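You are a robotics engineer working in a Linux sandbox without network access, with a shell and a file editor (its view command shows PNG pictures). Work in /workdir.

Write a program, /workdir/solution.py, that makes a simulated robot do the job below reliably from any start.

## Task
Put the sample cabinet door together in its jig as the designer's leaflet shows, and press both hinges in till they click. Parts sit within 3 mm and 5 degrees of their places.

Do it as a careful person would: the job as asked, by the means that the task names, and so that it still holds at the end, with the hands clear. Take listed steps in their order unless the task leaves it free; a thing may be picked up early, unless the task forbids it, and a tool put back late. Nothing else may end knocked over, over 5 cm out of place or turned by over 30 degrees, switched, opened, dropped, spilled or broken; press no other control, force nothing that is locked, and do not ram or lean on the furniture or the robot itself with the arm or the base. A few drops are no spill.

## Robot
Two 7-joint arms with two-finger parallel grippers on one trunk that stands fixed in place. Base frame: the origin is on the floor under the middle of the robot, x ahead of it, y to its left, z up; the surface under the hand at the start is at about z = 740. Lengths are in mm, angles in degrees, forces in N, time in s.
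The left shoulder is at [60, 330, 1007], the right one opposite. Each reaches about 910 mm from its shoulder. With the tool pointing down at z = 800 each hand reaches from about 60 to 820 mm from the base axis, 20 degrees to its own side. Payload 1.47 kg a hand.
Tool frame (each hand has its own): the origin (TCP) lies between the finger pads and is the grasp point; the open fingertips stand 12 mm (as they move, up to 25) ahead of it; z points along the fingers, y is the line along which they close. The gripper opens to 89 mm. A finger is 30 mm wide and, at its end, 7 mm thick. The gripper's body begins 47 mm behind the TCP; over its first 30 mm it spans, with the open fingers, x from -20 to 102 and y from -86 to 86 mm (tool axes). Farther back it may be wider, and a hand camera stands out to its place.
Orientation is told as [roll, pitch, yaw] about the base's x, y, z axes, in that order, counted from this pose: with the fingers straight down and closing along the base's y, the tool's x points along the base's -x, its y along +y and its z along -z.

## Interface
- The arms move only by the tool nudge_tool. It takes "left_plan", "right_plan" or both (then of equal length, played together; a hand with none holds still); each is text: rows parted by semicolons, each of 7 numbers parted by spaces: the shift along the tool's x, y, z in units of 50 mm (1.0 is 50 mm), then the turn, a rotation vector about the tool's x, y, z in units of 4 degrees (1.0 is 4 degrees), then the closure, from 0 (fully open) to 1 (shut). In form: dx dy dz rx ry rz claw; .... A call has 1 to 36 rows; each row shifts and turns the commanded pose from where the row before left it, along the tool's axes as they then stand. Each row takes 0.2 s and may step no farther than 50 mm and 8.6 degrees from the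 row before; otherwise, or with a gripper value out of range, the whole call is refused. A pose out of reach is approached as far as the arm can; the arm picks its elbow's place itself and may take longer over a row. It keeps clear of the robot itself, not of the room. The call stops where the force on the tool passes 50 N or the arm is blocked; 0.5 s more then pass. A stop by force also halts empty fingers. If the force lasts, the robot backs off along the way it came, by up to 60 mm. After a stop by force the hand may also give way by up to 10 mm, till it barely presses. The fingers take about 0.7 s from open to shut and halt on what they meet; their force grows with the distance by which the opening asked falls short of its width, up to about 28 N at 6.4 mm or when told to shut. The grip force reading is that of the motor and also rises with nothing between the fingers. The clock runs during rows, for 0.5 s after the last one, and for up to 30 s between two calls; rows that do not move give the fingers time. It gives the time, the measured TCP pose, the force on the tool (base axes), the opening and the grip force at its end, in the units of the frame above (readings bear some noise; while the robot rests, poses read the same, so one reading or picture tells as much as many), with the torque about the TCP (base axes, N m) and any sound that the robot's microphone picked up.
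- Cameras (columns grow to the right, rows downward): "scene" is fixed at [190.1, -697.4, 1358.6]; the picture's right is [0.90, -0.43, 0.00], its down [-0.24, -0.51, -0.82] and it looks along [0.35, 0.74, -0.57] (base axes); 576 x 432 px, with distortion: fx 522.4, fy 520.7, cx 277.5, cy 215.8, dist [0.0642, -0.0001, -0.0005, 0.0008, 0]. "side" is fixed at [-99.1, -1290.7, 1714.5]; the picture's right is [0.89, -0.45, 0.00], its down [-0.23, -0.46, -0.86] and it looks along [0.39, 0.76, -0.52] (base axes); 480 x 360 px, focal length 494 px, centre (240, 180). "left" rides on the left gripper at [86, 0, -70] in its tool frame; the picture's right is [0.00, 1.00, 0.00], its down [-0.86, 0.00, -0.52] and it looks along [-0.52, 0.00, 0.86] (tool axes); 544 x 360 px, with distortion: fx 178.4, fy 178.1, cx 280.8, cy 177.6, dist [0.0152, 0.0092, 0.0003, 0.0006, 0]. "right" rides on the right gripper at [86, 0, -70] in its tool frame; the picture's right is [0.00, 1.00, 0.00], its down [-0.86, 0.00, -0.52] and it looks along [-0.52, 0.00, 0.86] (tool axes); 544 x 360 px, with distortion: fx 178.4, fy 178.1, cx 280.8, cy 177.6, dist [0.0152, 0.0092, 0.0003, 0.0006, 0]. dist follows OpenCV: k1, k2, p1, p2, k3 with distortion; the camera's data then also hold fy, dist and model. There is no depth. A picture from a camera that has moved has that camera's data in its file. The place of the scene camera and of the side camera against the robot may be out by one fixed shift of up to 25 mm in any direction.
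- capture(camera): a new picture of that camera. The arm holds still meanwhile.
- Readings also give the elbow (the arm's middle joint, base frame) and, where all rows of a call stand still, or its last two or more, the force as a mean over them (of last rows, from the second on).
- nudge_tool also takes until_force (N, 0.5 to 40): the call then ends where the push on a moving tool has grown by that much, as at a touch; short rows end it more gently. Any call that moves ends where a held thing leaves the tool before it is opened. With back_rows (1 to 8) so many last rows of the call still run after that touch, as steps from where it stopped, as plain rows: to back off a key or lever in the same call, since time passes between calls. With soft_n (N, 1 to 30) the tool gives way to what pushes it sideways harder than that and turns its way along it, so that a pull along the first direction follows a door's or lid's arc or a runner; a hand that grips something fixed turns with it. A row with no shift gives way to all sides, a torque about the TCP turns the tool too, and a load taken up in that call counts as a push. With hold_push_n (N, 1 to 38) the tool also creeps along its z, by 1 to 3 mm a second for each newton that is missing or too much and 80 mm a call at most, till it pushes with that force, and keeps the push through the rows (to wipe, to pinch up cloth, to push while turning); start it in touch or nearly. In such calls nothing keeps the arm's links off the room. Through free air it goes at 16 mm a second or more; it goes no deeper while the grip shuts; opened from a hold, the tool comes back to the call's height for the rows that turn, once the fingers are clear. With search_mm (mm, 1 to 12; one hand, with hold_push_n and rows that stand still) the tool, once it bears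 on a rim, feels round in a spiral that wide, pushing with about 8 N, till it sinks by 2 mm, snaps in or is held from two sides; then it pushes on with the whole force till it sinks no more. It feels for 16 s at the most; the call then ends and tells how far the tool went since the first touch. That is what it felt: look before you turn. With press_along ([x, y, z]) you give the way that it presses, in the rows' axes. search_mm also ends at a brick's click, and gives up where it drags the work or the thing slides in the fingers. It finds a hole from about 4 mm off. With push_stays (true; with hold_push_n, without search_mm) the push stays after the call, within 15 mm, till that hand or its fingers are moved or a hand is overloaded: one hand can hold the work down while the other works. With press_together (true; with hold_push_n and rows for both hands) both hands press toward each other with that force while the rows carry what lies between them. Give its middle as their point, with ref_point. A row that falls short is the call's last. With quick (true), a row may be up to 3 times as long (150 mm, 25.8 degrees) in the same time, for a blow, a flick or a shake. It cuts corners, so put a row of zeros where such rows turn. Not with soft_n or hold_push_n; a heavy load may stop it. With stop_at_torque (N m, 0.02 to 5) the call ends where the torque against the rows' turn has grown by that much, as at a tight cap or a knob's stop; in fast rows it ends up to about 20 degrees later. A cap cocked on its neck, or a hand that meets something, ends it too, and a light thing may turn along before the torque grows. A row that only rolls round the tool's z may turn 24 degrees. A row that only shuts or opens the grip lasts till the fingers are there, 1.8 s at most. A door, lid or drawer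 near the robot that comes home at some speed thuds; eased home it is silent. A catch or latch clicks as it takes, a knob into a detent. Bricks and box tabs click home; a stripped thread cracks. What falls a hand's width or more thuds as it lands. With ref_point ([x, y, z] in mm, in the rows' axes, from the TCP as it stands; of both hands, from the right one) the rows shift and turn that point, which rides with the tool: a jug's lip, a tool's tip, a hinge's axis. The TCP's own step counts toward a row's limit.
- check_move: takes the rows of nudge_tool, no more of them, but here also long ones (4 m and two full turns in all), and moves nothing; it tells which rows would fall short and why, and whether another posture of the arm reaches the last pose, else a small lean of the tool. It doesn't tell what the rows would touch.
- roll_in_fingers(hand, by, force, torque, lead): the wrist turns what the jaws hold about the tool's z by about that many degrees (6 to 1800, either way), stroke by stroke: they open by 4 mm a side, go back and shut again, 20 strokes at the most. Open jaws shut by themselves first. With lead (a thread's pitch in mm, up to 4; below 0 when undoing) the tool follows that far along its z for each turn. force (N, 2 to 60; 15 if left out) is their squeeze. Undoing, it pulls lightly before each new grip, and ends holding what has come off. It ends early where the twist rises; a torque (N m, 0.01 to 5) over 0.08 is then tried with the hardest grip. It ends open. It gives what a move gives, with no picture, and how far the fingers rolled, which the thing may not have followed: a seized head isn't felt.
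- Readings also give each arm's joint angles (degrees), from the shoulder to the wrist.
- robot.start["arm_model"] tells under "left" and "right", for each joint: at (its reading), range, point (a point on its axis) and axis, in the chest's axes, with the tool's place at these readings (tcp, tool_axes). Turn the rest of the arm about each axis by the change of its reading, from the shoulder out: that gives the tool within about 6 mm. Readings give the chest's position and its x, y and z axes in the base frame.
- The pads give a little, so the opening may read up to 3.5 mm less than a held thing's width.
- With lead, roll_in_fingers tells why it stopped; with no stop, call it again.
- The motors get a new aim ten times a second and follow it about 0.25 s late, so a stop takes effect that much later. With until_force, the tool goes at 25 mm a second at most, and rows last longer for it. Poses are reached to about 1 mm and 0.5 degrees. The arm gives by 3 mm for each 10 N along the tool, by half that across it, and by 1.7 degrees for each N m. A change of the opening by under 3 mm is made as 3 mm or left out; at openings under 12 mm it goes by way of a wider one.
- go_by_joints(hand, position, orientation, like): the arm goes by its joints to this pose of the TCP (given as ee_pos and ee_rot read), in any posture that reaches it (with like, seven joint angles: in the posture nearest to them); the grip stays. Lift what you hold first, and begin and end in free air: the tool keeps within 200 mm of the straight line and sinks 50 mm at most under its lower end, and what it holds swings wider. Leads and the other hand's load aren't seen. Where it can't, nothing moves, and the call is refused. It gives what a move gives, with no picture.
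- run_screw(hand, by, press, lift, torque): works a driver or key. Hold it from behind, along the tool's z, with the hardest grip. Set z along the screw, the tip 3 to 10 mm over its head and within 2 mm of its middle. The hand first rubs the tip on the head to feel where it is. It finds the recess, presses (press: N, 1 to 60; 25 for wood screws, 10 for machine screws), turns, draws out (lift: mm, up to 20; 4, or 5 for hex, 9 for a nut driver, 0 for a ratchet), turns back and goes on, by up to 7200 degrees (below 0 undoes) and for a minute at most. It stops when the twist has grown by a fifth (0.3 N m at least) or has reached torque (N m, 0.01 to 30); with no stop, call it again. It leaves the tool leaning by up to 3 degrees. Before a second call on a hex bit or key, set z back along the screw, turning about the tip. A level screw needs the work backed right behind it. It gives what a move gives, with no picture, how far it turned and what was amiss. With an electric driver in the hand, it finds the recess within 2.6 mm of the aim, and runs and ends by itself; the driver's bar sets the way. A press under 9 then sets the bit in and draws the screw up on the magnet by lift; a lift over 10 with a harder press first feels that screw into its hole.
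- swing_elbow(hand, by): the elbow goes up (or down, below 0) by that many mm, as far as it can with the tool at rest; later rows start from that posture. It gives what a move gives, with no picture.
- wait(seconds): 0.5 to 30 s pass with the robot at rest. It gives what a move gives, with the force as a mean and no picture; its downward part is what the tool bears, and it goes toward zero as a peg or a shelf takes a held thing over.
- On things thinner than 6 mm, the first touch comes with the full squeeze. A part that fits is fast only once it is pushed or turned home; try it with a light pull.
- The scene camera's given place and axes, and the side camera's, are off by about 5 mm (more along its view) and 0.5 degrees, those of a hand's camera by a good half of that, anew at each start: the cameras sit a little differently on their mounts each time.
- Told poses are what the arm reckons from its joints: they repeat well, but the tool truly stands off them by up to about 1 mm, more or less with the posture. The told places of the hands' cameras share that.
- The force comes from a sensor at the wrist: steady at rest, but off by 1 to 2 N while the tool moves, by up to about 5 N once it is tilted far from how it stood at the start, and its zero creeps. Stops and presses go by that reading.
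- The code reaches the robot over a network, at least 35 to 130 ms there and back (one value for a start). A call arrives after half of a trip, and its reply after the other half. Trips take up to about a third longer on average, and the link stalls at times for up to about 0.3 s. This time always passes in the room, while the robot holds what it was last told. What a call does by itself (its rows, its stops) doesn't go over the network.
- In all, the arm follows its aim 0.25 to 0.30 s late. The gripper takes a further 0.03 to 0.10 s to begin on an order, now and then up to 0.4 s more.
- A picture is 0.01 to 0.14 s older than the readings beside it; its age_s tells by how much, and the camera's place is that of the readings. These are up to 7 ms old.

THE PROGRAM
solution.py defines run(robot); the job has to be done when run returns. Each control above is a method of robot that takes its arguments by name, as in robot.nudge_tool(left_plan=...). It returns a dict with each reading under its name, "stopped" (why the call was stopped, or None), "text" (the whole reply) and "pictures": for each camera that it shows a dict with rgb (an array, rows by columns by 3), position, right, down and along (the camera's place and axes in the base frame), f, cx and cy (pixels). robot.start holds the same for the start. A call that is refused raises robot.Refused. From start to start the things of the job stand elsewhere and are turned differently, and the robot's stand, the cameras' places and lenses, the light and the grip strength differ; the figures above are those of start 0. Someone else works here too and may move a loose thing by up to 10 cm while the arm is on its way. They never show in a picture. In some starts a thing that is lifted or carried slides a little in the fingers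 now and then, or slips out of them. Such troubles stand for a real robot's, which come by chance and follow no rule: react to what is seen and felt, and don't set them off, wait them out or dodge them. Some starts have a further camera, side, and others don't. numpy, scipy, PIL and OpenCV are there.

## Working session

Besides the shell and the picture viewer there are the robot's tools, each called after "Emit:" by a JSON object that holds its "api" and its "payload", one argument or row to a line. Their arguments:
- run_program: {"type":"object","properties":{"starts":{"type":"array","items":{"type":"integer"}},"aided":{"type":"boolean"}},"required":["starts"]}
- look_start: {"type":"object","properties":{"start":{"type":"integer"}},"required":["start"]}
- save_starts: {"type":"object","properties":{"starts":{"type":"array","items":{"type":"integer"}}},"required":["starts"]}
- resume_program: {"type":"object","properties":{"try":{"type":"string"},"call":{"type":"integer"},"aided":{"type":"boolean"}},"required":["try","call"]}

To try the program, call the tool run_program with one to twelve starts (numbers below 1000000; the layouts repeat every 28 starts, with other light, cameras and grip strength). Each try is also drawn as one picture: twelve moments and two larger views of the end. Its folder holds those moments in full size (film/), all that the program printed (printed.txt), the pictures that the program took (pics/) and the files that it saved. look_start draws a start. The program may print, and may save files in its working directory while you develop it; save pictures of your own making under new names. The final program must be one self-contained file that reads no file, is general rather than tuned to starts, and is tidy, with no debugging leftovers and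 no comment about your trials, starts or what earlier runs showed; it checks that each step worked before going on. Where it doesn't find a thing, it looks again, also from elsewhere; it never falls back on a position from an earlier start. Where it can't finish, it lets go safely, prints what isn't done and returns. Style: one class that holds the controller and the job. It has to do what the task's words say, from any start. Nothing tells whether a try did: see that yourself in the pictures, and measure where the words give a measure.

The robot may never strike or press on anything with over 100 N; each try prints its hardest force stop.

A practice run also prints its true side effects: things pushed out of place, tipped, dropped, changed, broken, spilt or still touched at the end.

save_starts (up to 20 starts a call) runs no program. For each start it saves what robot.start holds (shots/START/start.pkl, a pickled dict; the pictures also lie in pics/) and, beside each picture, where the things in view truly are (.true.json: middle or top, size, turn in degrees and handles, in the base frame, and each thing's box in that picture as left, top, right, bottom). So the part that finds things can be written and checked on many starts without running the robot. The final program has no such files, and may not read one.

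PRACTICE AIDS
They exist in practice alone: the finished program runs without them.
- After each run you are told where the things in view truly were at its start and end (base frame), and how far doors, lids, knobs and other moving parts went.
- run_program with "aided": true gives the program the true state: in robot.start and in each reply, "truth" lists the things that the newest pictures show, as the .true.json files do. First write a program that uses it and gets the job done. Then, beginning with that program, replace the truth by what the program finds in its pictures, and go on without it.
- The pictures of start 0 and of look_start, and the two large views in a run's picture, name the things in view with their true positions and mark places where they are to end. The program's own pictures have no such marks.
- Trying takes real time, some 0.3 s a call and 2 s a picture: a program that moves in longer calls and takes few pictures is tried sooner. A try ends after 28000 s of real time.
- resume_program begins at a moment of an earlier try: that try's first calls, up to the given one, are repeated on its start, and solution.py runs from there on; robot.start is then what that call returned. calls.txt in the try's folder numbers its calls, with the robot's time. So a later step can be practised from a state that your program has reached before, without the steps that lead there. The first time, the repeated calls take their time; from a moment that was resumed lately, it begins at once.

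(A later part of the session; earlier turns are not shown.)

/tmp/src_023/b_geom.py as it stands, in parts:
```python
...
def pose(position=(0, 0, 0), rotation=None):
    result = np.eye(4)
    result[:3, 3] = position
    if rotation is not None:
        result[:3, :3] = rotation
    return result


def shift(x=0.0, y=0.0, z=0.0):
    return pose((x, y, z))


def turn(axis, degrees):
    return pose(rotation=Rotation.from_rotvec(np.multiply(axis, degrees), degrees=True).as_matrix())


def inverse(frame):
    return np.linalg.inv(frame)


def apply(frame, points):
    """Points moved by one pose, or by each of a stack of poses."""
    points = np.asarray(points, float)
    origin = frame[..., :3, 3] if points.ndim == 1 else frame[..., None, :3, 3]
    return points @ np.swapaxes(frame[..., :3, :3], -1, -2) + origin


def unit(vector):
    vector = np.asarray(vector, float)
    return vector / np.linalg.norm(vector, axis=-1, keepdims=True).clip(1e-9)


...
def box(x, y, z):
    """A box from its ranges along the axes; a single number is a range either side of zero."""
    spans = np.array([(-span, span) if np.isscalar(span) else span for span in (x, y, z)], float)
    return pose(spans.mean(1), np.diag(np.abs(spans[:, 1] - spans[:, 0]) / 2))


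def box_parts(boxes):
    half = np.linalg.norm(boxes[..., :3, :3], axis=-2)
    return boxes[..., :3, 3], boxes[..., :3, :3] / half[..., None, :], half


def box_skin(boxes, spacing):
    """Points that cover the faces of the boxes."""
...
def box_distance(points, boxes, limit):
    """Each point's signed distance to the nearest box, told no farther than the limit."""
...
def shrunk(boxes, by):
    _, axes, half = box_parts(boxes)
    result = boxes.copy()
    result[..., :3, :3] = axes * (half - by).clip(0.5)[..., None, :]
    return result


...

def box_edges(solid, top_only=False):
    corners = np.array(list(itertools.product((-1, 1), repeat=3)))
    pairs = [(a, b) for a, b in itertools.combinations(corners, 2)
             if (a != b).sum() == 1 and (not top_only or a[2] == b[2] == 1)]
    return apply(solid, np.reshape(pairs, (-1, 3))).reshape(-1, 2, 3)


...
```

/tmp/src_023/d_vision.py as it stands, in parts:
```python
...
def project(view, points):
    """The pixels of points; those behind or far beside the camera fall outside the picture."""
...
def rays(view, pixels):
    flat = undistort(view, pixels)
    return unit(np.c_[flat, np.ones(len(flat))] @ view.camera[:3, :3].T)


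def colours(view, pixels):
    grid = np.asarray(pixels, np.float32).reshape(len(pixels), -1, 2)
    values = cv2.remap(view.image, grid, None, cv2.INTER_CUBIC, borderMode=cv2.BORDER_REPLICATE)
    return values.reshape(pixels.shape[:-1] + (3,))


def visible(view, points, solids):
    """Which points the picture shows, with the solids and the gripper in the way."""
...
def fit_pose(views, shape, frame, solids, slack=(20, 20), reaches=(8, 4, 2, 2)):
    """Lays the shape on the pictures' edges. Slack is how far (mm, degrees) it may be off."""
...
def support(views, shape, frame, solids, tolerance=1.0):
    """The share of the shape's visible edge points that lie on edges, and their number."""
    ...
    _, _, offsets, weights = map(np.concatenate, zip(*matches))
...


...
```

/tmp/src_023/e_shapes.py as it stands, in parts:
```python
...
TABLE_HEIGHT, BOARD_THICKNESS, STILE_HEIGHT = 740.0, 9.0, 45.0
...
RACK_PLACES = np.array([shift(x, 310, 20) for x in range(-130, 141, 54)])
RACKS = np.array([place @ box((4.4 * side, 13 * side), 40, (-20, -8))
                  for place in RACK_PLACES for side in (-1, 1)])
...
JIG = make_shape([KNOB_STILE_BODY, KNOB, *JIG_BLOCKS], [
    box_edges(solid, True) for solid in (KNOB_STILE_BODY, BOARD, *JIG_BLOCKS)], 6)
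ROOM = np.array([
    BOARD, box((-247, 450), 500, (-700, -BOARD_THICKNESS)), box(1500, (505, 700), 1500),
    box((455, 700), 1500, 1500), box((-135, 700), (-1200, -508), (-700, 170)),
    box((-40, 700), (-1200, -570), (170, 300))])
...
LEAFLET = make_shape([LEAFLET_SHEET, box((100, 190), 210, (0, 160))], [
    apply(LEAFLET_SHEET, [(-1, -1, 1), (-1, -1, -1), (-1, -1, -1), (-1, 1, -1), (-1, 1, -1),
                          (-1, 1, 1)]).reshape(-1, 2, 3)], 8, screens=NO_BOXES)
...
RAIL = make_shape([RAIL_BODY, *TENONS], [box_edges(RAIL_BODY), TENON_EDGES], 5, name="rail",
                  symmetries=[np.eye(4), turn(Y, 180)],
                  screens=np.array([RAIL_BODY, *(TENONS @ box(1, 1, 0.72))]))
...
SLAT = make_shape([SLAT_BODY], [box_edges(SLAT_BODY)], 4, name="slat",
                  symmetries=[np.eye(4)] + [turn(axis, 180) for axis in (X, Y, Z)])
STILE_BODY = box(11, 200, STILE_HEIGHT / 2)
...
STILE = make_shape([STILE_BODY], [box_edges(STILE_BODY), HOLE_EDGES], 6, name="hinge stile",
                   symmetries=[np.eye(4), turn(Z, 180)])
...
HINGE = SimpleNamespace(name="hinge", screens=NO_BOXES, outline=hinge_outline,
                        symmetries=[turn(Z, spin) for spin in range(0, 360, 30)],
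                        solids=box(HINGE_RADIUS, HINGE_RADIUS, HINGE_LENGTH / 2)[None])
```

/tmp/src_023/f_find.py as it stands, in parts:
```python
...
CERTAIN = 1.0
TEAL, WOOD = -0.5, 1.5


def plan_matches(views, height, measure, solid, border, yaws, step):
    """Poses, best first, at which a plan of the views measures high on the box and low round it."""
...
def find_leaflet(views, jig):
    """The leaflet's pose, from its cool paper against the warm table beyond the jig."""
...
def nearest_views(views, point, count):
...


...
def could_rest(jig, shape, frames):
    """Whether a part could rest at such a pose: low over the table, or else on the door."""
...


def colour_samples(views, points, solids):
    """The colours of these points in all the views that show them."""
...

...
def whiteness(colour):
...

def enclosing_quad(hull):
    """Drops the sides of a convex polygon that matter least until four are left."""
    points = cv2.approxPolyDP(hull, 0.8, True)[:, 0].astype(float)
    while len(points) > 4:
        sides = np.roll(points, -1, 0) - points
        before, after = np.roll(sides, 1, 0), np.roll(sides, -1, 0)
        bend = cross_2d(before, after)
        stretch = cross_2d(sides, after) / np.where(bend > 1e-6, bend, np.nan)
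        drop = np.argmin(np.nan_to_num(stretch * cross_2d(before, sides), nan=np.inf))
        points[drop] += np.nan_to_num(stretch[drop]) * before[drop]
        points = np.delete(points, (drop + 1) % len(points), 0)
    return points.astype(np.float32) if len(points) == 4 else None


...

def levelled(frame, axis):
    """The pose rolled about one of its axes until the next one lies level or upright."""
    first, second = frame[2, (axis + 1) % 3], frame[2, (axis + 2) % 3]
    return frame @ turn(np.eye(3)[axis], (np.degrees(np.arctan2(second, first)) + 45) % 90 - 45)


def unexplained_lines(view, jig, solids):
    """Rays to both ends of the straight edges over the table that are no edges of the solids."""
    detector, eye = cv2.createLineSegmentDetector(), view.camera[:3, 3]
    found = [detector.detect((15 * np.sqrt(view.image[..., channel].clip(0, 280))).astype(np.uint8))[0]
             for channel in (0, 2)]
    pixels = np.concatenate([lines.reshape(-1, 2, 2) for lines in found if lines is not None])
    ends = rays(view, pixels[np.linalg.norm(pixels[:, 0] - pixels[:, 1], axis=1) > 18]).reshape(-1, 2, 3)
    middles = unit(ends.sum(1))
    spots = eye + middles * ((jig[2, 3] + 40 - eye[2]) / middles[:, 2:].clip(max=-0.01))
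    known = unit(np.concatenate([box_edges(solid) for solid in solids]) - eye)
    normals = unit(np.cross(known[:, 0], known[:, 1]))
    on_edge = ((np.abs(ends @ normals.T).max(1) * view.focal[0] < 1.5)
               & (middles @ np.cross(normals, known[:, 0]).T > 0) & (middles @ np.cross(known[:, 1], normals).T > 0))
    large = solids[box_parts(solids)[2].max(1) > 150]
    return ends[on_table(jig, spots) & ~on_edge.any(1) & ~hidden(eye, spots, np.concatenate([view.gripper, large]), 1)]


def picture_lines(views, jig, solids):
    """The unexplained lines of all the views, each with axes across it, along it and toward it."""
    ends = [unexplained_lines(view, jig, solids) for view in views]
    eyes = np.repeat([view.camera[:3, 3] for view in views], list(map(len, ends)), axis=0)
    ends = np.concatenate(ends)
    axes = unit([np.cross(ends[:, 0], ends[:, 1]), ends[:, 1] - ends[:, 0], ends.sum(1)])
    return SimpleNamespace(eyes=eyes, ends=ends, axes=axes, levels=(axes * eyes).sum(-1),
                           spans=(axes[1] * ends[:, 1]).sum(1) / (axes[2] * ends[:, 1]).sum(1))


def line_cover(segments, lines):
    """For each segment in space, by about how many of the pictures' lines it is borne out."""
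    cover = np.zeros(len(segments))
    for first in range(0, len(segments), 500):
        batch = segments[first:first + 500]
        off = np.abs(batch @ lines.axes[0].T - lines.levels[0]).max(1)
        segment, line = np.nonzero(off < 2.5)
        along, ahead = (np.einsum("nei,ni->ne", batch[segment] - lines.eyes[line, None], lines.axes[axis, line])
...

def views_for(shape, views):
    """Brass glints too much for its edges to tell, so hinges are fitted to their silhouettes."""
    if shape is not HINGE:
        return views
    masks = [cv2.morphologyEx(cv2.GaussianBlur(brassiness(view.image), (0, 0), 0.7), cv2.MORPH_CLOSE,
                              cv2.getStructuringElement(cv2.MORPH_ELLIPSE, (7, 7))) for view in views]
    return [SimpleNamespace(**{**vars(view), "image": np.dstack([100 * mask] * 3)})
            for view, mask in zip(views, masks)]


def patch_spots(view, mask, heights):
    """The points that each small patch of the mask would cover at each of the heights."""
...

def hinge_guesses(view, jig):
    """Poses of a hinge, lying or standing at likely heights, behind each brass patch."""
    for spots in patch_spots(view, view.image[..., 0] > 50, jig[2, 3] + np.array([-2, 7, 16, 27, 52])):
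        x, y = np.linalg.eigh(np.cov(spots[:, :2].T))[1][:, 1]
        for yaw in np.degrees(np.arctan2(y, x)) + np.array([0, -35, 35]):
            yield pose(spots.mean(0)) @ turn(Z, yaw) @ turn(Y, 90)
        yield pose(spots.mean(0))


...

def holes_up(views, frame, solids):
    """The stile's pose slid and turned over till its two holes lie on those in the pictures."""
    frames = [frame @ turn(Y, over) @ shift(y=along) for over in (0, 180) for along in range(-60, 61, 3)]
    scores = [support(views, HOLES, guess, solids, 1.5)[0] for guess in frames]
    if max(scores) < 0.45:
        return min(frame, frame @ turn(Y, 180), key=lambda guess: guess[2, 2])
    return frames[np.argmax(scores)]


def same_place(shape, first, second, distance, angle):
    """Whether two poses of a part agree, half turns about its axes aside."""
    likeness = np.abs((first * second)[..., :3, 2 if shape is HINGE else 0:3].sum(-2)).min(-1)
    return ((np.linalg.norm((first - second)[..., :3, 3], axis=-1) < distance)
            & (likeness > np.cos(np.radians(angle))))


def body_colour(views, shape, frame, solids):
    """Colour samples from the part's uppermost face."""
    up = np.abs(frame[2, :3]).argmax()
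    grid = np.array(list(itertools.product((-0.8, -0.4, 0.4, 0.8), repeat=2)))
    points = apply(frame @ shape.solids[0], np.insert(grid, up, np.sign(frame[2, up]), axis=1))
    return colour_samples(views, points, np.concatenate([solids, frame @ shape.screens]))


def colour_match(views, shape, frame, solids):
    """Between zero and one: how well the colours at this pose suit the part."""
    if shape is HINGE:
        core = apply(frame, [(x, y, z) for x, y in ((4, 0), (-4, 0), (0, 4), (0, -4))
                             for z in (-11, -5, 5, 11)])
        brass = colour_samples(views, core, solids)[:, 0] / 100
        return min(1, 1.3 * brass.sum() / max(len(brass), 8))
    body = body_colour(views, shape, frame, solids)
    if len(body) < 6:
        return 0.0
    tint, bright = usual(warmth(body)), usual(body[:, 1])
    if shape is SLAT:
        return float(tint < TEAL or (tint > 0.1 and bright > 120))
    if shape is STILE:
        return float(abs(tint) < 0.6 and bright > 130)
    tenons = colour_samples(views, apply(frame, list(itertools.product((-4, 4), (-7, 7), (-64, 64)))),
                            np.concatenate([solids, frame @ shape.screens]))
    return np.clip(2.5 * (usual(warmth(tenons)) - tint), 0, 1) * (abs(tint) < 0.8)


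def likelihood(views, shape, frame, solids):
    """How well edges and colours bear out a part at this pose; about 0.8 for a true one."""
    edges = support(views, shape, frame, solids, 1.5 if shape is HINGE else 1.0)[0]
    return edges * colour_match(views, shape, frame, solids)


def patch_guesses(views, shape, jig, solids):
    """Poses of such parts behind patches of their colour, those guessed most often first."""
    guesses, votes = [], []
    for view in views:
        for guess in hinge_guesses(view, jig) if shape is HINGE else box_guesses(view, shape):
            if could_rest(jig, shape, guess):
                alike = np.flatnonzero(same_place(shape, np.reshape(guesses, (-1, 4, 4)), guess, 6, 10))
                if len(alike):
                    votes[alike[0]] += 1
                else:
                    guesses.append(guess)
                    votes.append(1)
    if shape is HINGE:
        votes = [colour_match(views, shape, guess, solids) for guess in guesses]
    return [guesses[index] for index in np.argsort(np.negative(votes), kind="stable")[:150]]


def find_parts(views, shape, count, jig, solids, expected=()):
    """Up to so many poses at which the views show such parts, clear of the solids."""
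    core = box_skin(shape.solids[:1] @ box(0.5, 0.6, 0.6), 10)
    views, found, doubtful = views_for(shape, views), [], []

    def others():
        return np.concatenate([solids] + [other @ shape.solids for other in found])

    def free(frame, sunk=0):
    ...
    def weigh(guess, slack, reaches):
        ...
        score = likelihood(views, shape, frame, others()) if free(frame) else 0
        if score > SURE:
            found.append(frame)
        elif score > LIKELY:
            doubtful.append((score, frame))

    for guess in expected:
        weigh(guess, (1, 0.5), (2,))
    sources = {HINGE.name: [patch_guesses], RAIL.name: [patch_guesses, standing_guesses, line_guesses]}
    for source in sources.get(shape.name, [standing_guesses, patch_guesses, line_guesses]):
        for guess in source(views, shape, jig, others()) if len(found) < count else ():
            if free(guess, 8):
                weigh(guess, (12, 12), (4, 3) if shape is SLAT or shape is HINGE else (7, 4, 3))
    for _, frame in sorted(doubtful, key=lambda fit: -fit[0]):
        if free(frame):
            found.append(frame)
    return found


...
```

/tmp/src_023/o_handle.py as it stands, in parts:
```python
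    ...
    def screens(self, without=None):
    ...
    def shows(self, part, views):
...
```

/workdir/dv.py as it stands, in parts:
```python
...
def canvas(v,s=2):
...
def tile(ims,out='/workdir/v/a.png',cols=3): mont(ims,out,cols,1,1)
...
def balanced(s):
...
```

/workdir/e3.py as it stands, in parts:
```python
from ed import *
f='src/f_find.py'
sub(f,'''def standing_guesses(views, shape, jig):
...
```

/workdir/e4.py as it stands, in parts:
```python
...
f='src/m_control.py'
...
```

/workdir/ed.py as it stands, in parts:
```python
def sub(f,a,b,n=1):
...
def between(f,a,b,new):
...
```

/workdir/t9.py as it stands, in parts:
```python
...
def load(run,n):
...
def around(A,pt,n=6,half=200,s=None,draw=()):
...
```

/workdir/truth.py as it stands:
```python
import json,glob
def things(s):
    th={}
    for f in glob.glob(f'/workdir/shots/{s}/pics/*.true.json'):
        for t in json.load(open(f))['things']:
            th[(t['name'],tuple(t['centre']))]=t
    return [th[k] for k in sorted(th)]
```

```bash
cd /workdir && cat > dev/sil.py <<'E'
# Each material's brightness, its warmth beyond that of white in the same shade and its hue, and
# how far these spread.
MATERIALS = {"board": ((4.35, -0.21, 0.002), (0.45, 0.08, 0.014)),
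             "table": ((5.0, 0.13, 0.007), (0.2, 0.045, 0.009)),
             "white": ((4.95, -0.015, -0.005), (0.35, 0.045, 0.009)),
             "cream": ((4.8, 0.2, 0.02), (0.38, 0.075, 0.015)),
             "wood": ((4.5, 0.43, 0.01), (0.5, 0.12, 0.022)),
             "teal": ((3.9, -1.15, 0.5), (0.5, 0.25, 0.1))}


def likeness(image):
    """For each material, between zero and one: how well it suits the colours, against the best."""
    red, green, blue = np.moveaxis(np.log(image.clip(0) + 8), -1, 0)
    features = np.stack([green, red - blue - 0.27 * (5.35 - green), green - 0.65 * red - 0.35 * blue], -1)
    misfits = np.array([(((features - mean) / spread) ** 2).sum(-1) for mean, spread in MATERIALS.values()])
    return dict(zip(MATERIALS, np.exp(-0.3 * (misfits - misfits.min(0).clip(max=16)))))


def first_hits(eye, sights, boxes):
    """How far each line of sight goes before it meets a box, and which box that is."""
    depths, hits = np.full(len(sights), 2000, np.float32), np.full(len(sights), -1)
    for index, (centre, axes, half) in enumerate(zip(*box_parts(boxes))):
        ways = (axes.T @ sights.T).astype(np.float32)
        ways[np.abs(ways) < 1e-9] = 1e-9
        middle, spread = np.float32((centre - eye) @ axes)[:, None] / ways, np.float32(half)[:, None] / np.abs(ways)
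        enter, leave = (middle - spread).max(0), (middle + spread).min(0)
        nearer = (enter < leave) & (enter > 0) & (enter < depths)
        depths[nearer], hits[nearer] = enter[nearer], index
    return depths, hits


def silhouette(view, material, solids):
    """What each pixel, at half size, says of a thing of that material before the known solids.

    It says one where it shows the material in place of the board or the table, which are the
    first two solids, minus one where it shows another colour, and zero where it can't tell.
    """
    image = cv2.resize(view.image, None, fx=0.5, fy=0.5, interpolation=cv2.INTER_AREA)
    pixels = 2 * np.stack(np.meshgrid(*map(np.arange, image.shape[1::-1])), -1) + 0.5
    gripper = shrunk(view.gripper, -1.5)
    depths, hits = first_hits(view.camera[:3, 3], rays(view, pixels), np.concatenate([solids, gripper]))
    like, hits = likeness(cv2.GaussianBlur(image, (0, 0), 0.5)), hits.reshape(image.shape[:2])
    news = (hits == 0) * (1 - like["board"]) + (hits == 1) * (1 - np.maximum(like["table"], like["board"]))
    news *= cv2.erode(np.uint8(hits == 0), np.ones((3, 3))) | cv2.erode(np.uint8(hits == 1), np.ones((3, 3)))
    own = (1.5 * like[material]).clip(0, 1)
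    return SimpleNamespace(view=view, depths=depths.reshape(hits.shape),
                           votes=own * news - (1 - own) * (1 - 0.5 * news))


def votes_at(seen, points):
    """The silhouette's votes on the points, and which of them it sees."""
    size = np.array(seen.votes.shape[::-1])
    pixels = (project(seen.view, points) / 2 + 0.25).astype(int)
    column, row = np.moveaxis(pixels.clip(0, size - 1), -1, 0)
    shown = (((pixels > 0) & (pixels < size)).all(-1)
             & (np.linalg.norm(points - seen.view.camera[:3, 3], axis=-1) < seen.depths[row, column] + 1))
    return shown * seen.votes[row, column], shown


def face_samples(solid, spacing):
    """Points on the faces of a box, and the outward area that each stands for."""
    half, points, areas = box_parts(solid)[2], [], []
    for axis, side in itertools.product(range(3), (-1, 1)):
        counts = np.where(np.arange(3) == axis, 1, np.ceil(2 * half / spacing).clip(2, 12).astype(int))
        grid = np.stack(np.meshgrid(*[(2 * np.arange(count) + 1) / count - 1 for count in counts]), -1).reshape(-1, 3)
        points.append(apply(solid, grid + side * np.eye(3)[axis]))
        areas.append(np.tile(side * np.eye(3)[axis] * 4 * half.prod() / half[axis] / len(grid), (len(grid), 1)))
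    return np.concatenate(points), np.concatenate(areas)


def tally(silhouettes, shape, frames):
    """For each pose of the part, the pixels under its outline: those for it, against it, and all."""
    samples, areas = face_samples(shape.solids[0], 13)
    points, total = apply(frames, samples), np.zeros((3, len(frames)))
    for seen in silhouettes:
        sights = apply(inverse(frames), seen.view.camera[:3, 3])[:, None] - samples
        sizes = (sights * areas).sum(-1).clip(0) / (sights ** 2).sum(-1) ** 1.5 * seen.view.focal[0] ** 2
        votes, shown = votes_at(seen, points)
        total += [(sizes * values).sum(1) for values in (votes.clip(0), (-votes).clip(0), shown)]
    return total


def silhouette_guesses(views, shape, jig, solids, material, debug=None):
    random = np.random.default_rng(0)
    silhouettes = [silhouette(view, material, solids) for view in views]
    cloud = apply(jig, np.r_[random.uniform((-250, -500, -9), (300, 500, 70), (90000, 3)),
                             random.uniform((-250, -500, 70), (300, 500, 140), (30000, 3)),
                             random.uniform((-50, -230, 140), (50, 230, 240), (6000, 3))])
    votes, shown = np.sum([votes_at(seen, cloud) for seen in silhouettes], 0)
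    merit = votes / (shown + 2)
    cloud, merit = cloud[merit > 0.25], merit[merit > 0.25]
    half = box_parts(shape.solids[0])[2]
    long, core = np.eye(3)[half.argmax()], shape.solids[0] @ box(1, 1, 1)
    skin = box_skin(shrunk(shape.solids[:1], 1), 25)
    if debug is not None: debug.update(cloud=cloud, sil=silhouettes)
    for _ in range(6):
        if len(cloud) < 8:
            return
        gaps = np.linalg.norm(cloud[::1 + len(cloud) // 400, None] - cloud, axis=-1)
        gaps = gaps[((gaps < 25) @ merit ** 2).argmax()]
        near, far = cloud[gaps < 25], cloud[gaps < 1.6 * half.max()]
        first, second = near[random.integers(len(near), size=1200)], far[random.integers(len(far), size=1200)]
        along = unit(second - first + random.normal(0, 2, first.shape))
        across = unit(np.cross(along, np.where(random.random((1200, 1)) < 0.4, Z, random.normal(size=along.shape))))
        axes = np.stack([along, across, np.cross(along, across)], -1)
        swap = random.random(1200) < 0.5
        axes[swap] = axes[swap] @ turn(X, 90)[:3, :3]
        frames = np.tile(np.eye(4), (1200, 1, 1))
        frames[:, :3, :3] = np.roll(axes, half.argmax(), -1)
        frames[:, :3, 3] = (first + second) / 2 + along * random.uniform(-0.4, 0.4, (1200, 1)) * half.max()
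        best = sorted(silhouettes, key=lambda seen: -votes_at(seen, near)[0].clip(0).sum() / np.linalg.norm(seen.view.camera[:3, 3] - near.mean(0)))[:8]
        for spread in (8, 6, 4.5, 3.5, 2.5, 2, 1.5, 1, 0):
            pro, contra, _ = tally(best, shape, frames)
            sunk = (-box_distance(apply(frames, skin), solids, 1.0)).clip(0).max(1)
            score = pro - contra - sunk * 0.03 * pro.max()
            frames = frames[np.argsort(-score)[:int(3 + 3 * spread)]]
            if spread:
                steps = np.tile(np.eye(4), (300, 1, 1))
                noise = random.normal(0, spread, (300, 6)) * random.uniform(0.2, 1, (300, 1))
                steps[:, :3, 3] = noise[:, :3] * (0.6 + long)
                steps[:, :3, :3] = Rotation.from_rotvec(noise[:, 3:] * (0.8 / half.max() + long * 0.8 / np.median(half))).as_matrix()
                frames = np.concatenate([frames, frames[random.integers(len(frames), size=300)] @ steps])
        yield frames[0]
        keep = (box_distance(cloud, frames[:1] @ shape.solids[:1], 20) > 10) & (gaps > 15)
        cloud, merit = cloud[keep], merit[keep]
E
cat > t11.py <<'E'
exec(open('t9.py').read().split("if __name__")[0]); exec(open('dev/sil.py').read())
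CASES=[('023_start33',379,(-2,90,70)),('023_start34',444,(-51,128,20)),('023_start34',497,(17,-58,35)),('023_start37',229,(89,35,4)),('023_start37',431,(-10,303,32)),('023_start38',354,(-43,-65,36)),('023_start38',409,(-62,-67,20)),('023_start38',558,(-62,-62,10)),('023_start38',901,(110,-41,4)),('023_start39',354,(-10,393,8)),('023_start39',412,(-98,309,12)),('023_start39',518,(-51,1,17))]
ims=[]
for run,n,p in CASES:
    A,T=load(run,n); p=apply(A.jig,p)
    A.parts=[q for q in A.parts if q.hand is None and min(np.linalg.norm(t['centre']-q.pose[:3,3]) for t in T)<4 and np.linalg.norm(q.pose[:3,3]-p)>8]
    so=A.screens(); out=[]; hit=None
    for m in ('teal','cream'):
        t0=time.time(); dbg={}
        for g in silhouette_guesses(A.views,SLAT,A.jig,so,m,dbg):
            near=nearest_views(A.views,g[:3,3],6); f=fit_pose(near,SLAT,g,so,(4,6),(3,2,2))
            a,b,c=tally(dbg['sil'],SLAT,f[None])[:,0]
            d=min(np.linalg.norm(t['centre']-f[:3,3]) for t in T); d0=min(np.linalg.norm(t['centre']-g[:3,3]) for t in T)
            out.append('%s%.0f>%.0f e%.2f +%.2f -%.2f'%(m[0],d0,d,support(A.views,SLAT,f,so)[0],a/c,b/c))
            if np.linalg.norm(f[:3,3]-p)<25 and hit is None: hit=f
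        out.append('%d %.1fs'%(len(dbg['cloud']),time.time()-t0))
    print(run[-2:],n,len(A.parts),*out,sep=' | ',flush=True)
    ims+=around(A,p,2,110,draw=[(SLAT,hit)] if hit is not None else [])
tile(ims,cols=6)
E
python3 t11.py
```

```text
33 | 379 | 10 | 3 0.5s | 1 0.5s
34 | 444 | 10 | 0 0.5s | c1>1 e0.92 +0.81 -0.06 | c5>2 e0.96 +0.58 -0.12 | c146>147 e0.18 +0.29 -0.06 | c181>182 e0.26 +0.18 -0.04 | c153>156 e0.17 +0.29 -0.06 | c76>75 e0.18 +0.30 -0.03 | 604 4.4s
34 | 497 | 11 | 0 0.5s | c3>1 e0.86 +0.24 -0.02 | c82>86 e0.24 +0.44 -0.02 | c305>305 e0.29 +0.25 -0.03 | c56>54 e0.21 +0.32 -0.10 | c63>70 e0.35 +0.37 -0.03 | c92>87 e0.23 +0.27 -0.10 | 313 4.7s
37 | 229 | 11 | 0 0.5s | c6>1 e0.87 +0.89 -0.04 | c16>1 e0.76 +0.90 -0.01 | c20>2 e0.87 +0.89 -0.04 | c153>156 e0.35 +0.38 -0.01 | c21>2 e0.84 +0.89 -0.04 | c133>132 e0.37 +0.39 -0.01 | 1145 4.8s
37 | 431 | 11 | t10>3 e0.81 +0.44 -0.03 | t19>2 e0.80 +0.42 -0.04 | 87 2.0s | c176>182 e0.23 +0.37 -0.01 | c181>184 e0.43 +0.38 -0.01 | c195>195 e0.41 +0.38 -0.01 | c205>211 e0.17 +0.39 -0.01 | c198>201 e0.19 +0.40 -0.00 | c236>234 e0.14 +0.23 -0.01 | 610 4.7s
38 | 354 | 11 | 0 0.5s | c156>161 e0.23 +0.63 -0.01 | c90>87 e0.36 +0.69 -0.03 | c69>65 e0.18 +0.67 -0.02 | c72>75 e0.42 +0.69 -0.00 | c239>247 e0.18 +0.61 -0.04 | c91>89 e0.12 +0.74 -0.02 | 8490 5.2s
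38 | 409 | 11 | 0 0.6s | c88>86 e0.20 +0.73 -0.02 | c94>93 e0.19 +0.73 -0.03 | c64>63 e0.21 +0.72 -0.01 | c246>254 e0.14 +0.66 -0.03 | c62>62 e0.42 +0.72 -0.00 | c243>246 e0.08 +0.62 -0.03 | 9064 5.5s
38 | 558 | 10 | 0 0.5s | c6>3 e0.68 +0.91 -0.01 | c109>106 e0.21 +0.71 -0.02 | c102>101 e0.21 +0.70 -0.02 | c241>246 e0.13 +0.66 -0.04 | c16>13 e0.49 +0.85 -0.06 | c238>237 e0.09 +0.64 -0.02 | 9173 5.4s
38 | 901 | 9 | t1>2 e0.82 +0.35 -0.14 | 31 1.2s | c102>100 e0.21 +0.68 -0.01 | c2>2 e0.95 +0.92 -0.01 | c100>101 e0.34 +0.66 -0.00 | c102>100 e0.29 +0.68 -0.01 | c82>78 e0.23 +0.70 -0.00 | c263>269 e0.16 +0.61 -0.04 | 7827 5.1s
39 | 354 | 11 | t3>1 e0.68 +0.70 -0.01 | t3>1 e0.68 +0.70 -0.01 | t24>2 e0.68 +0.68 -0.01 | t21>2 e0.66 +0.68 -0.01 | t29>14 e0.45 +0.72 -0.03 | t7>1 e0.68 +0.70 -0.02 | 402 4.4s | c140>140 e0.13 +0.31 -0.05 | c79>94 e0.21 +0.37 -0.01 | c178>179 e0.09 +0.32 -0.01 | c150>150 e0.42 +0.29 -0.04 | c182>182 e0.04 +0.20 -0.03 | c76>95 e0.54 +0.38 -0.01 | 369 4.6s
39 | 412 | 10 | t11>0 e0.67 +0.73 -0.03 | t21>4 e0.62 +0.71 -0.03 | t8>4 e0.58 +0.48 -0.04 | t15>7 e0.67 +0.55 -0.06 | t27>11 e0.46 +0.73 -0.03 | t30>17 e0.43 +0.71 -0.04 | 668 4.6s | c160>161 e0.43 +0.36 -0.03 | c156>155 e0.40 +0.38 -0.03 | c146>144 e0.42 +0.38 -0.02 | c146>139 e0.45 +0.40 -0.02 | c171>173 e0.20 +0.22 -0.06 | c137>145 e0.20 +0.43 -0.01 | 646 4.5s
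39 | 518 | 9 | t4>1 e0.74 +0.83 -0.02 | t2>1 e0.74 +0.83 -0.02 | t4>1 e0.74 +0.83 -0.02 | t8>8 e0.64 +0.59 -0.10 | t2>1 e0.74 +0.83 -0.02 | t10>2 e0.57 +0.84 -0.02 | 797 4.6s | c116>118 e0.18 +0.41 -0.01 | c176>182 e0.10 +0.35 -0.04 | c121>126 e0.16 +0.43 -0.00 | c245>244 e0.10 +0.26 -0.02 | c98>100 e0.09 +0.37 -0.03 | c184>198 e0.21 +0.34 -0.03 | 293 4.4s
```

View /workdir/v/a.png

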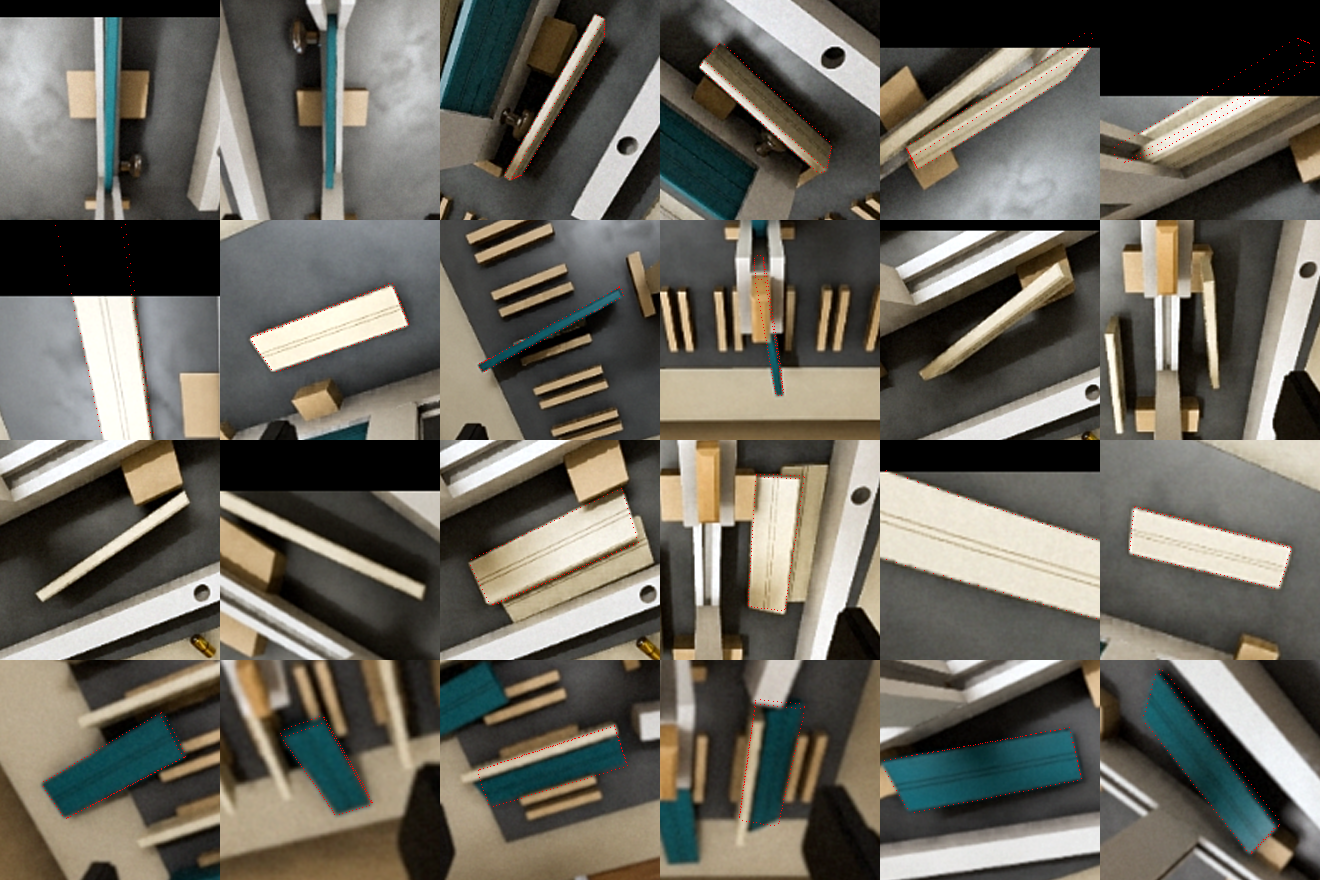

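```bash
cd /workdir && cat > /tmp/e.py <<'E'
exec(open('ed.py').read())
f='src/f_find.py'
between(f,'def enclosing_quad','def views_for','''def levelled(frame, axis):
    """The pose rolled about one of its axes until the next one lies level or upright."""
    first, second = frame[2, (axis + 1) % 3], frame[2, (axis + 2) % 3]
    return frame @ turn(np.eye(3)[axis], (np.degrees(np.arctan2(second, first)) + 45) % 90 - 45)


def likeness(colour, material):
    """Between zero and one: how well the material suits the colours, against the best suited."""
    red, green, blue = np.moveaxis(np.log(colour.clip(0) + 8), -1, 0)
    features = np.stack([green, red - blue - 0.27 * (5.35 - green), green - 0.65 * red - 0.35 * blue], -1)
    misfits = {name: (((features - mean) / spread) ** 2).sum(-1) for name, (mean, spread) in MATERIALS.items()}
    best = np.min(list(misfits.values()), 0).clip(max=16)
    return (1.5 * np.exp(0.3 * (best - misfits[material]))).clip(0, 1)


def silhouettes(views, material, solids):
    """What the views, at half size, say of a thing of that material in front of the solids.

    A pixel votes for it where it shows the material on a solid of another colour, and against
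    it where it does not show the material.
    """
    results, shares = [], np.zeros((2, len(solids) + 1))
    for view in views:
        image = cv2.GaussianBlur(view.image, (0, 0), 1)[::2, ::2]
        pixels = 2 * np.stack(np.meshgrid(*map(np.arange, image.shape[1::-1])), -1)
        depths, hits = first_hits(view.camera[:3, 3], rays(view, pixels),
                                  np.concatenate([solids, shrunk(view.gripper, -1.5)]))
        own, hits = likeness(image, material), np.minimum(hits, len(solids))
        shares += [np.bincount(hits, values.ravel(), len(solids) + 1) for values in (own, own >= 0)]
        results.append(SimpleNamespace(view=view, own=own, hits=hits.reshape(own.shape),
                                       depths=depths.reshape(own.shape), green=image[..., 1]))
    foreign = np.r_[(1.3 - 4 * shares[0] / (shares[1] + 1)).clip(0, 1)[:-1], 0]
    for seen in results:
        news, table = foreign[seen.hits], seen.hits == 1
        if table.any():
            brighter = np.log((seen.green[table] + 8) / (np.percentile(seen.green[table], 80) + 8))
            news[table] = np.maximum(news[table], (brighter / 0.08 - 1).clip(0, 1))
        seen.votes = seen.own * cv2.erode(news, np.ones((3, 3))) - 0.8 * (1 - seen.own)
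    return results


def votes_at(seen, points):
    """The silhouette's votes on the points, and which of them it shows."""
    size = np.array(seen.votes.shape[::-1])
    pixels = (project(seen.view, points) / 2 + 0.5).astype(int)
    column, row = np.moveaxis(pixels.clip(0, size - 1), -1, 0)
    distances = np.linalg.norm(points - seen.view.camera[:3, 3], axis=-1)
    shown = ((pixels > 0) & (pixels < size)).all(-1) & (distances < seen.depths[row, column] + 1)
    return shown * seen.votes[row, column], shown


def face_samples(solid):
    """Points on the faces of a box, and the outward area that each stands for."""
    half, points, areas = box_parts(solid)[2], [], []
    for normal in np.r_[np.eye(3), -np.eye(3)]:
        counts = np.where(normal, 1, np.ceil(half / 6.5).clip(2, 12).astype(int))
        ticks = [(2 * np.arange(count) + 1) / count - 1 for count in counts]
        grid = np.array(list(itertools.product(*ticks)))
        points.append(apply(solid, grid + normal))
        areas.append(np.tile(4 * half.prod() * normal / half / len(grid), (len(grid), 1)))
    return np.concatenate(points), np.concatenate(areas)


def apparent_sizes(view, frames, samples, areas):
    """How many pixels each face sample of a part at these poses covers."""
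    sights = apply(inverse(frames), view.camera[:3, 3])[..., None, :] - samples
    return (sights * areas).sum(-1).clip(0) / (sights ** 2).sum(-1) ** 1.5 * view.focal[0] ** 2


def poses_through(near, far, half, random, count=1200):
    """Random poses of a box whose length runs from one of the near points to one of the far."""
    first, second = (points[random.integers(len(points), size=count)] for points in (near, far))
    along = unit(second - first + random.normal(0, 2, first.shape))
    level = random.random((count, 1)) < 0.4
    across = unit(np.cross(along, np.where(level, Z, random.normal(size=along.shape))))
    across = np.where(random.random((count, 1)) < 0.5, across, np.cross(along, across))
    frames = np.tile(np.eye(4), (count, 1, 1))
    frames[:, :3, :3] = np.roll(np.stack([along, across, np.cross(along, across)], -1), half.argmax(), -1)
    frames[:, :3, 3] = (first + second) / 2 + along * half.max() * random.uniform(-0.4, 0.4, (count, 1))
    return frames


def best_cover(outlines, shape, frames, solids, random, count=300):
    """Breeds from these poses the one that covers most votes without sinking into the solids."""
    half, (samples, areas) = box_parts(shape.solids[0])[2], face_samples(shape.solids[0])
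    long, skin = half == half.max(), box_skin(shrunk(shape.solids[:1], 1), 25)
    scale = np.r_[0.6 + long, 0.8 / half.max() + 0.8 * long / np.median(half)]
    for spread in (8, 6, 4.5, 3.5, 2.5, 2, 1.5, 1, 0):
        points = apply(frames, samples)
        votes = sum((apparent_sizes(seen.view, frames, samples, areas) * votes_at(seen, points)[0]).sum(1)
                    for seen in outlines)
        sunk = -box_distance(apply(frames, skin), solids, 1.0).min(1).clip(max=0)
        frames = frames[np.argsort(0.03 * sunk * abs(votes.max()) - votes)[:int(3 + 3 * spread)]]
        noise = random.normal(0, spread, (count, 6)) * random.uniform(0.2, 1, (count, 1)) * scale
        steps = np.tile(np.eye(4), (count, 1, 1))
        steps[:, :3, 3], steps[:, :3, :3] = noise[:, :3], Rotation.from_rotvec(noise[:, 3:]).as_matrix()
        frames = np.concatenate([frames, frames[random.integers(len(frames), size=count)] @ steps])
    return frames[0]


def silhouette_guesses(views, shape, material, jig, solids):
    """Poses of the part in the spaces that all the views show in its material's colour."""
    random, half = np.random.default_rng(len(solids)), box_parts(shape.solids[0])[2]
    outlines = silhouettes(views, material, solids)
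    cloud = apply(jig, np.r_[random.uniform((-250, -500, -9), (300, 500, 70), (90000, 3)),
                             random.uniform((-250, -500, 70), (300, 500, 140), (30000, 3)),
                             random.uniform((-50, -230, 140), (50, 230, 240), (6000, 3))])
    votes, shown = np.sum([votes_at(seen, cloud) for seen in outlines], 0)
    merit = votes / (shown + 2)
    for _ in range(7):
        cloud, merit = cloud[merit > 0.25], merit[merit > 0.25]
        if len(cloud) < 8:
            return
        gaps = np.linalg.norm(cloud[::1 + len(cloud) // 400, None] - cloud, axis=-1)
        gaps = gaps[((gaps < 25) @ merit ** 2).argmax()]
        near, far = cloud[gaps < 25], cloud[gaps < 1.6 * half.max()]
        outlines.sort(key=lambda seen: -votes_at(seen, near)[0].clip(0).sum()
                      / np.linalg.norm(seen.view.camera[:3, 3] - near.mean(0)))
        frame = best_cover(outlines[:8], shape, poses_through(near, far, half, random), solids, random)
        yield frame
        merit = merit * (gaps > 15) * (box_distance(cloud, frame @ shape.solids[:1], 20) > 12)


''')
sub(f,'''TEAL, WOOD = -0.5, 1.5
''','''TEAL = -0.5
# Each material's brightness, its warmth beyond that of white in the same shade and its hue, and
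# how far these spread.
MATERIALS = {"board": ((4.35, -0.21, 0.002), (0.45, 0.08, 0.014)),
             "table": ((5.0, 0.13, 0.007), (0.2, 0.045, 0.009)),
             "white": ((4.95, -0.015, -0.005), (0.35, 0.045, 0.009)),
             "cream": ((4.8, 0.2, 0.02), (0.38, 0.075, 0.015)),
             "wood": ((4.5, 0.43, 0.01), (0.5, 0.12, 0.022)),
             "teal": ((3.9, -1.15, 0.5), (0.5, 0.25, 0.1))}
PAINTS = {"slat": ("teal", "cream"), "rail": ("white",), "hinge stile": ("white",)}
''')
between(f,'def hinge_guesses','def holes_up','''def hinge_guesses(views, jig, solids):
    """Poses of a hinge, lying or standing at likely heights behind brass patches, best first."""
    guesses = []
    for view in views:
        for spots in patch_spots(view, view.image[..., 0] > 50, jig[2, 3] + np.array([-2, 7, 16, 27, 52])):
            x, y = np.linalg.eigh(np.cov(spots[:, :2].T))[1][:, 1]
            lying = [turn(Z, np.degrees(np.arctan2(y, x)) + yaw) @ turn(Y, 90) for yaw in (0, -35, 35)]
            for guess in pose(spots.mean(0)) @ np.array([*lying, np.eye(4)]):
                if could_rest(jig, HINGE, guess) and not same_place(np.reshape(guesses, (-1, 4, 4)), guess).any():
                    guesses.append(guess)
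    return sorted(guesses, key=lambda guess: -colour_match(views, HINGE, guess, solids))[:150]


def upright_guesses(views, shape, jig, solids):
    """Poses of a slat that stands in a rack or of a stile that stands on its edge."""
    if shape is SLAT:
        near = nearest_views(views, apply(jig, RACK_PLACES[3, :3, 3]), 6)
        return [max((rack @ shift(y=along) for along in range(-100, 101, 3)),
                    key=lambda frame: support(near, SLAT, frame, solids, 1.5)[0])
                for rack in jig @ RACK_PLACES if box_distance(rack[:3, 3], solids, 5) > 0]
    if shape is STILE:
        return plan_matches(views, jig[2, 3] + STILE_HEIGHT, lambda image: whiteness(image).clip(60, 180),
                            STILE_BODY, 12, range(-90, 90, 3), 3.0)[:12]
    return []


''')
between(f,'def same_place','def body_colour','''def same_place(first, second):
    """Whether two poses of a hinge agree, its ends aside."""
    return ((np.linalg.norm((first - second)[..., :3, 3], axis=-1) < 6)
            & (np.abs((first * second)[..., :3, 2].sum(-1)) > 0.985))


''')
between(f,'    body = body_colour(views, shape, frame, solids)\n    if len(body) < 6','def likelihood','''    (samples, areas), seen, sizes = face_samples(shape.solids[0]), [], []
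    points = apply(frame, samples)
    for view in views:
        seen.append(colours(view, project(view, points)))
        sizes.append(apparent_sizes(view, frame, samples, areas) * visible(view, points, solids))
    seen, sizes = np.concatenate(seen), np.sqrt(np.concatenate(sizes))
    share = max(likeness(seen, paint) @ sizes for paint in PAINTS[shape.name]) / (sizes.sum() + 10)
    if shape is RAIL:
        tenons = colour_samples(views, apply(frame, list(itertools.product((-4, 4), (-7, 7), (-64, 64)))),
                                np.concatenate([solids, frame @ shape.screens]))
        share = min(share, 0.2 + 1.3 * likeness(tenons, "wood").sum() / (len(tenons) + 1))
    return np.clip((share - 0.25) / 0.4, 0, 1)


''')
between(f,'def patch_guesses','def find_parts','')
between(f,'    sources = {HINGE','    for _, frame in sorted(doubtful','''    sources = [lambda: upright_guesses(views, shape, jig, others())] + [
        lambda paint=paint: silhouette_guesses(views, shape, paint, jig, others())
        for paint in PAINTS.get(shape.name, ())]
    for source in [lambda: hinge_guesses(views, jig, others())] if shape is HINGE else sources:
        for guess in source() if len(found) < count else ():
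            if free(guess, 8):
                weigh(guess, (12, 12), (4, 3) if shape is SLAT or shape is HINGE else (7, 4, 3))
            if len(found) == count:
                break
''')
sub('src/b_geom.py','def box_edges','''def first_hits(eye, sights, boxes):
    """How far each line of sight goes before it meets a box, and the index of that box."""
    depths, hits = np.full(len(sights), 2000, np.float32), np.full(len(sights), len(boxes))
    for index, (centre, axes, half) in enumerate(zip(*box_parts(boxes))):
        ways = np.float32(axes.T @ sights.T)
        ways[np.abs(ways) < 1e-9] = 1e-9
        middle = np.float32((centre - eye) @ axes)[:, None] / ways
        spread = np.float32(half)[:, None] / np.abs(ways)
        enter, leave = (middle - spread).max(0), (middle + spread).min(0)
        nearer = (enter < leave) & (enter > 0) & (enter < depths)
        depths[nearer], hits[nearer] = enter[nearer], index
    return depths, hits


def box_edges''')
E
python3 /tmp/e.py; cat > t1.py <<'E'
exec(open('dv.py').read())
import sys
for s in map(int,sys.argv[1:]):
    V,J,C=balanced(s)
    L=find_leaflet(V,J); print(s,end=''); t0=time.time()
    so=np.concatenate([J@np.concatenate([ROOM[:2],JIG.solids,RACKS]),shift(x=10)@L@LEAFLET.solids]); P=[]
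    for shape,n,name,exp in ((STILE,1,'hinge stile',()),(SLAT,6,'slat',J@RACK_PLACES),(RAIL,3,'rail',()),(HINGE,2,'barrel',())):
        R=find_parts(V,shape,n,J,so,exp); T=[t for t in things(s) if name in t['name']]
        so=np.concatenate([so]+[r@shape.solids for r in R])
        if len(R)<n: print(' MISSING',name,end='')
        P+=[(shape,r,min(T,key=lambda t:np.linalg.norm(r[:3,3]-t['centre']))) for r in R]
    print(' %.0fs'%(time.time()-t0),end=''); S=[]
    for shape,r,t in P:
        o=so[box_distance(so[:,:3,3],r@shape.solids,5)>0]; d=np.linalg.norm(r[:3,3]-t['centre'])
        sc=(support(V,shape,r,o)[0],colour_match(V,shape,r,o))
        if shape is SLAT: S.append(sc)
        elif shape is not HINGE: print(' | %s %.2f/%.2f'%(t['name'][0],*sc),end='')
        if d>2.5: print(' FAR',t['name'],d.round(1),end='')
    print(' | slats',np.min(S,0),flush=True)
E
(python3 t1.py $(seq 0 13) > /tmp/a.txt 2>&1 & python3 t1.py $(seq 14 27) > /tmp/b.txt 2>&1; wait); cat /tmp/a.txt /tmp/b.txt
```

```text
0 15s | h 0.97/1.00 | e 0.82/1.00 | m 0.77/1.00 | e 0.76/1.00 | slats [0.71 0.91]
1 9s | h 0.98/1.00 | m 0.82/1.00 | e 0.77/1.00 | e 0.87/1.00 | slats [0.79 1.  ]
2 MISSING barrel 8s | h 0.98/1.00 | e 0.84/1.00 | m 0.90/1.00 | e 0.81/1.00 | slats [0.73 1.  ]
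3 MISSING rail 19s | h 0.98/1.00 | e 0.83/1.00 | m 0.81/1.00 | slats [0.68 1.  ]
4 15s | h 0.98/1.00 | m 0.83/1.00 | e 0.86/1.00 | e 0.86/1.00 | slats [0.74 0.71]
5 MISSING rail 6s | h 0.98/1.00 | slats [0.76 1.  ]
6 MISSING rail 15s | h 0.98/1.00 | e 0.74/0.85 | slats [0.72 0.97]
7 MISSING rail 14s | h 0.98/1.00 | e 0.79/1.00 | e 0.71/1.00 | slats [0.69 0.96]
8 MISSING rail 8s | h 0.98/1.00 | m 0.79/1.00 | e 0.69/1.00 | slats [0.74 1.  ]
9 MISSING rail 9s | h 0.98/1.00 | e 0.79/1.00 | slats [0.73 1.  ]
10 MISSING rail 12s | h 0.97/1.00 | m 0.78/1.00 | e 0.70/1.00 | slats [0.71 1.  ]
11 MISSING rail 6s | h 0.98/1.00 | e 0.84/1.00 | m 0.83/1.00 | slats [0.72 1.  ]
12 MISSING rail 13s | h 0.96/1.00 | e 0.86/1.00 | e 0.87/1.00 | slats [0.68 1.  ]
13 13s | h 0.95/1.00 | e 0.77/1.00 | e 0.78/1.00 | m 0.76/1.00 | slats [0.65 1.  ]
14 8s | h 0.97/1.00 | m 0.83/1.00 | e 0.88/1.00 | e 0.83/1.00 | slats [0.74 1.  ]
15 MISSING rail 3s | h 0.97/1.00 | slats [0.79 1.  ]
16 8s | h 0.98/1.00 | e 0.80/1.00 | m 0.85/1.00 | e 0.85/1.00 | slats [0.73 0.96]
17 MISSING rail MISSING barrel 12s | h 0.95/1.00 | e 0.79/1.00 | slats [0.7 1. ]
18 MISSING rail 10s | h 0.93/1.00 | e 0.89/1.00 | m 0.85/1.00 | slats [0.77 1.  ]
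19 MISSING rail 9s | h 0.98/1.00 | slats [0.75 1.  ]
20 MISSING rail 8s | h 0.95/1.00 | e 0.82/1.00 | e 0.76/1.00 | slats [0.72 1.  ]
21 MISSING rail 8s | h 0.98/1.00 | e 0.86/1.00 | e 0.91/1.00 | slats [0.73 1.  ]
22 10s | h 0.97/1.00 | e 0.76/1.00 | e 0.87/1.00 | m 0.68/1.00 | slats [0.79 1.  ]
23 11s | h 0.98/1.00 | e 0.81/1.00 | e 0.84/1.00 | m 0.84/1.00 | slats [0.76 1.  ]
24 5s | h 0.97/1.00 | m 0.85/1.00 | e 0.84/1.00 | e 0.85/1.00 | slats [0.75 1.  ]
25 MISSING rail 18s | h 0.97/1.00 | m 0.80/1.00 | slats [0.67 1.  ]
26 MISSING rail 8s | h 0.98/1.00 | e 0.90/1.00 | m 0.86/1.00 | slats [0.75 1.  ]
27 MISSING rail 15s | h 0.92/1.00 | slats [0.65 1.  ]
```

```bash
cd /workdir && cat > t7.py <<'E'
exec(open('dv.py').read())
SH={'rail':RAIL,'slat':SLAT,'hinge':HINGE,'hinge stile':STILE}
ims=[]
for s in (5,15,27):
    V,J,C=balanced(s); L,P=pickle.load(open(f'v/parts{s}.pkl','rb'))
    so=np.concatenate([J@np.concatenate([ROOM[:2],JIG.solids,RACKS]),shift(x=10)@L@LEAFLET.solids]+[r@SH[n].solids for n,r,t in P if n in('slat','hinge stile')])
    S=silhouettes(V,'white',so)
    print([round(float(q.own[q.hits==0].mean()),2) for q in S])
    for q in S[6:9]:
        ims.append(canvas(q.view,1)[::2,::2]); ims.append(np.dstack([np.uint8((q.own*255)),np.uint8(q.votes.clip(0)*255),np.uint8((-q.votes).clip(0)*120)]))
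tile(ims,cols=6)
E
python3 t7.py
```

```text
[0.39, 0.27, 0.23, 0.52, 0.25, 0.43, 0.27, 0.44, 0.28, 0.38, 0.21, 0.18, 0.05, 0.39]
[0.17, 0.3, 0.22, 0.47, 0.22, 0.41, 0.3, 0.5, 0.33, 0.44, 0.18, 0.16, 0.09, 0.41]
[0.55, 0.33, 0.27, 0.41, 0.29, 0.45, 0.29, 0.5, 0.27, 0.4, 0.3, 0.23, 0.09, 0.39]
```

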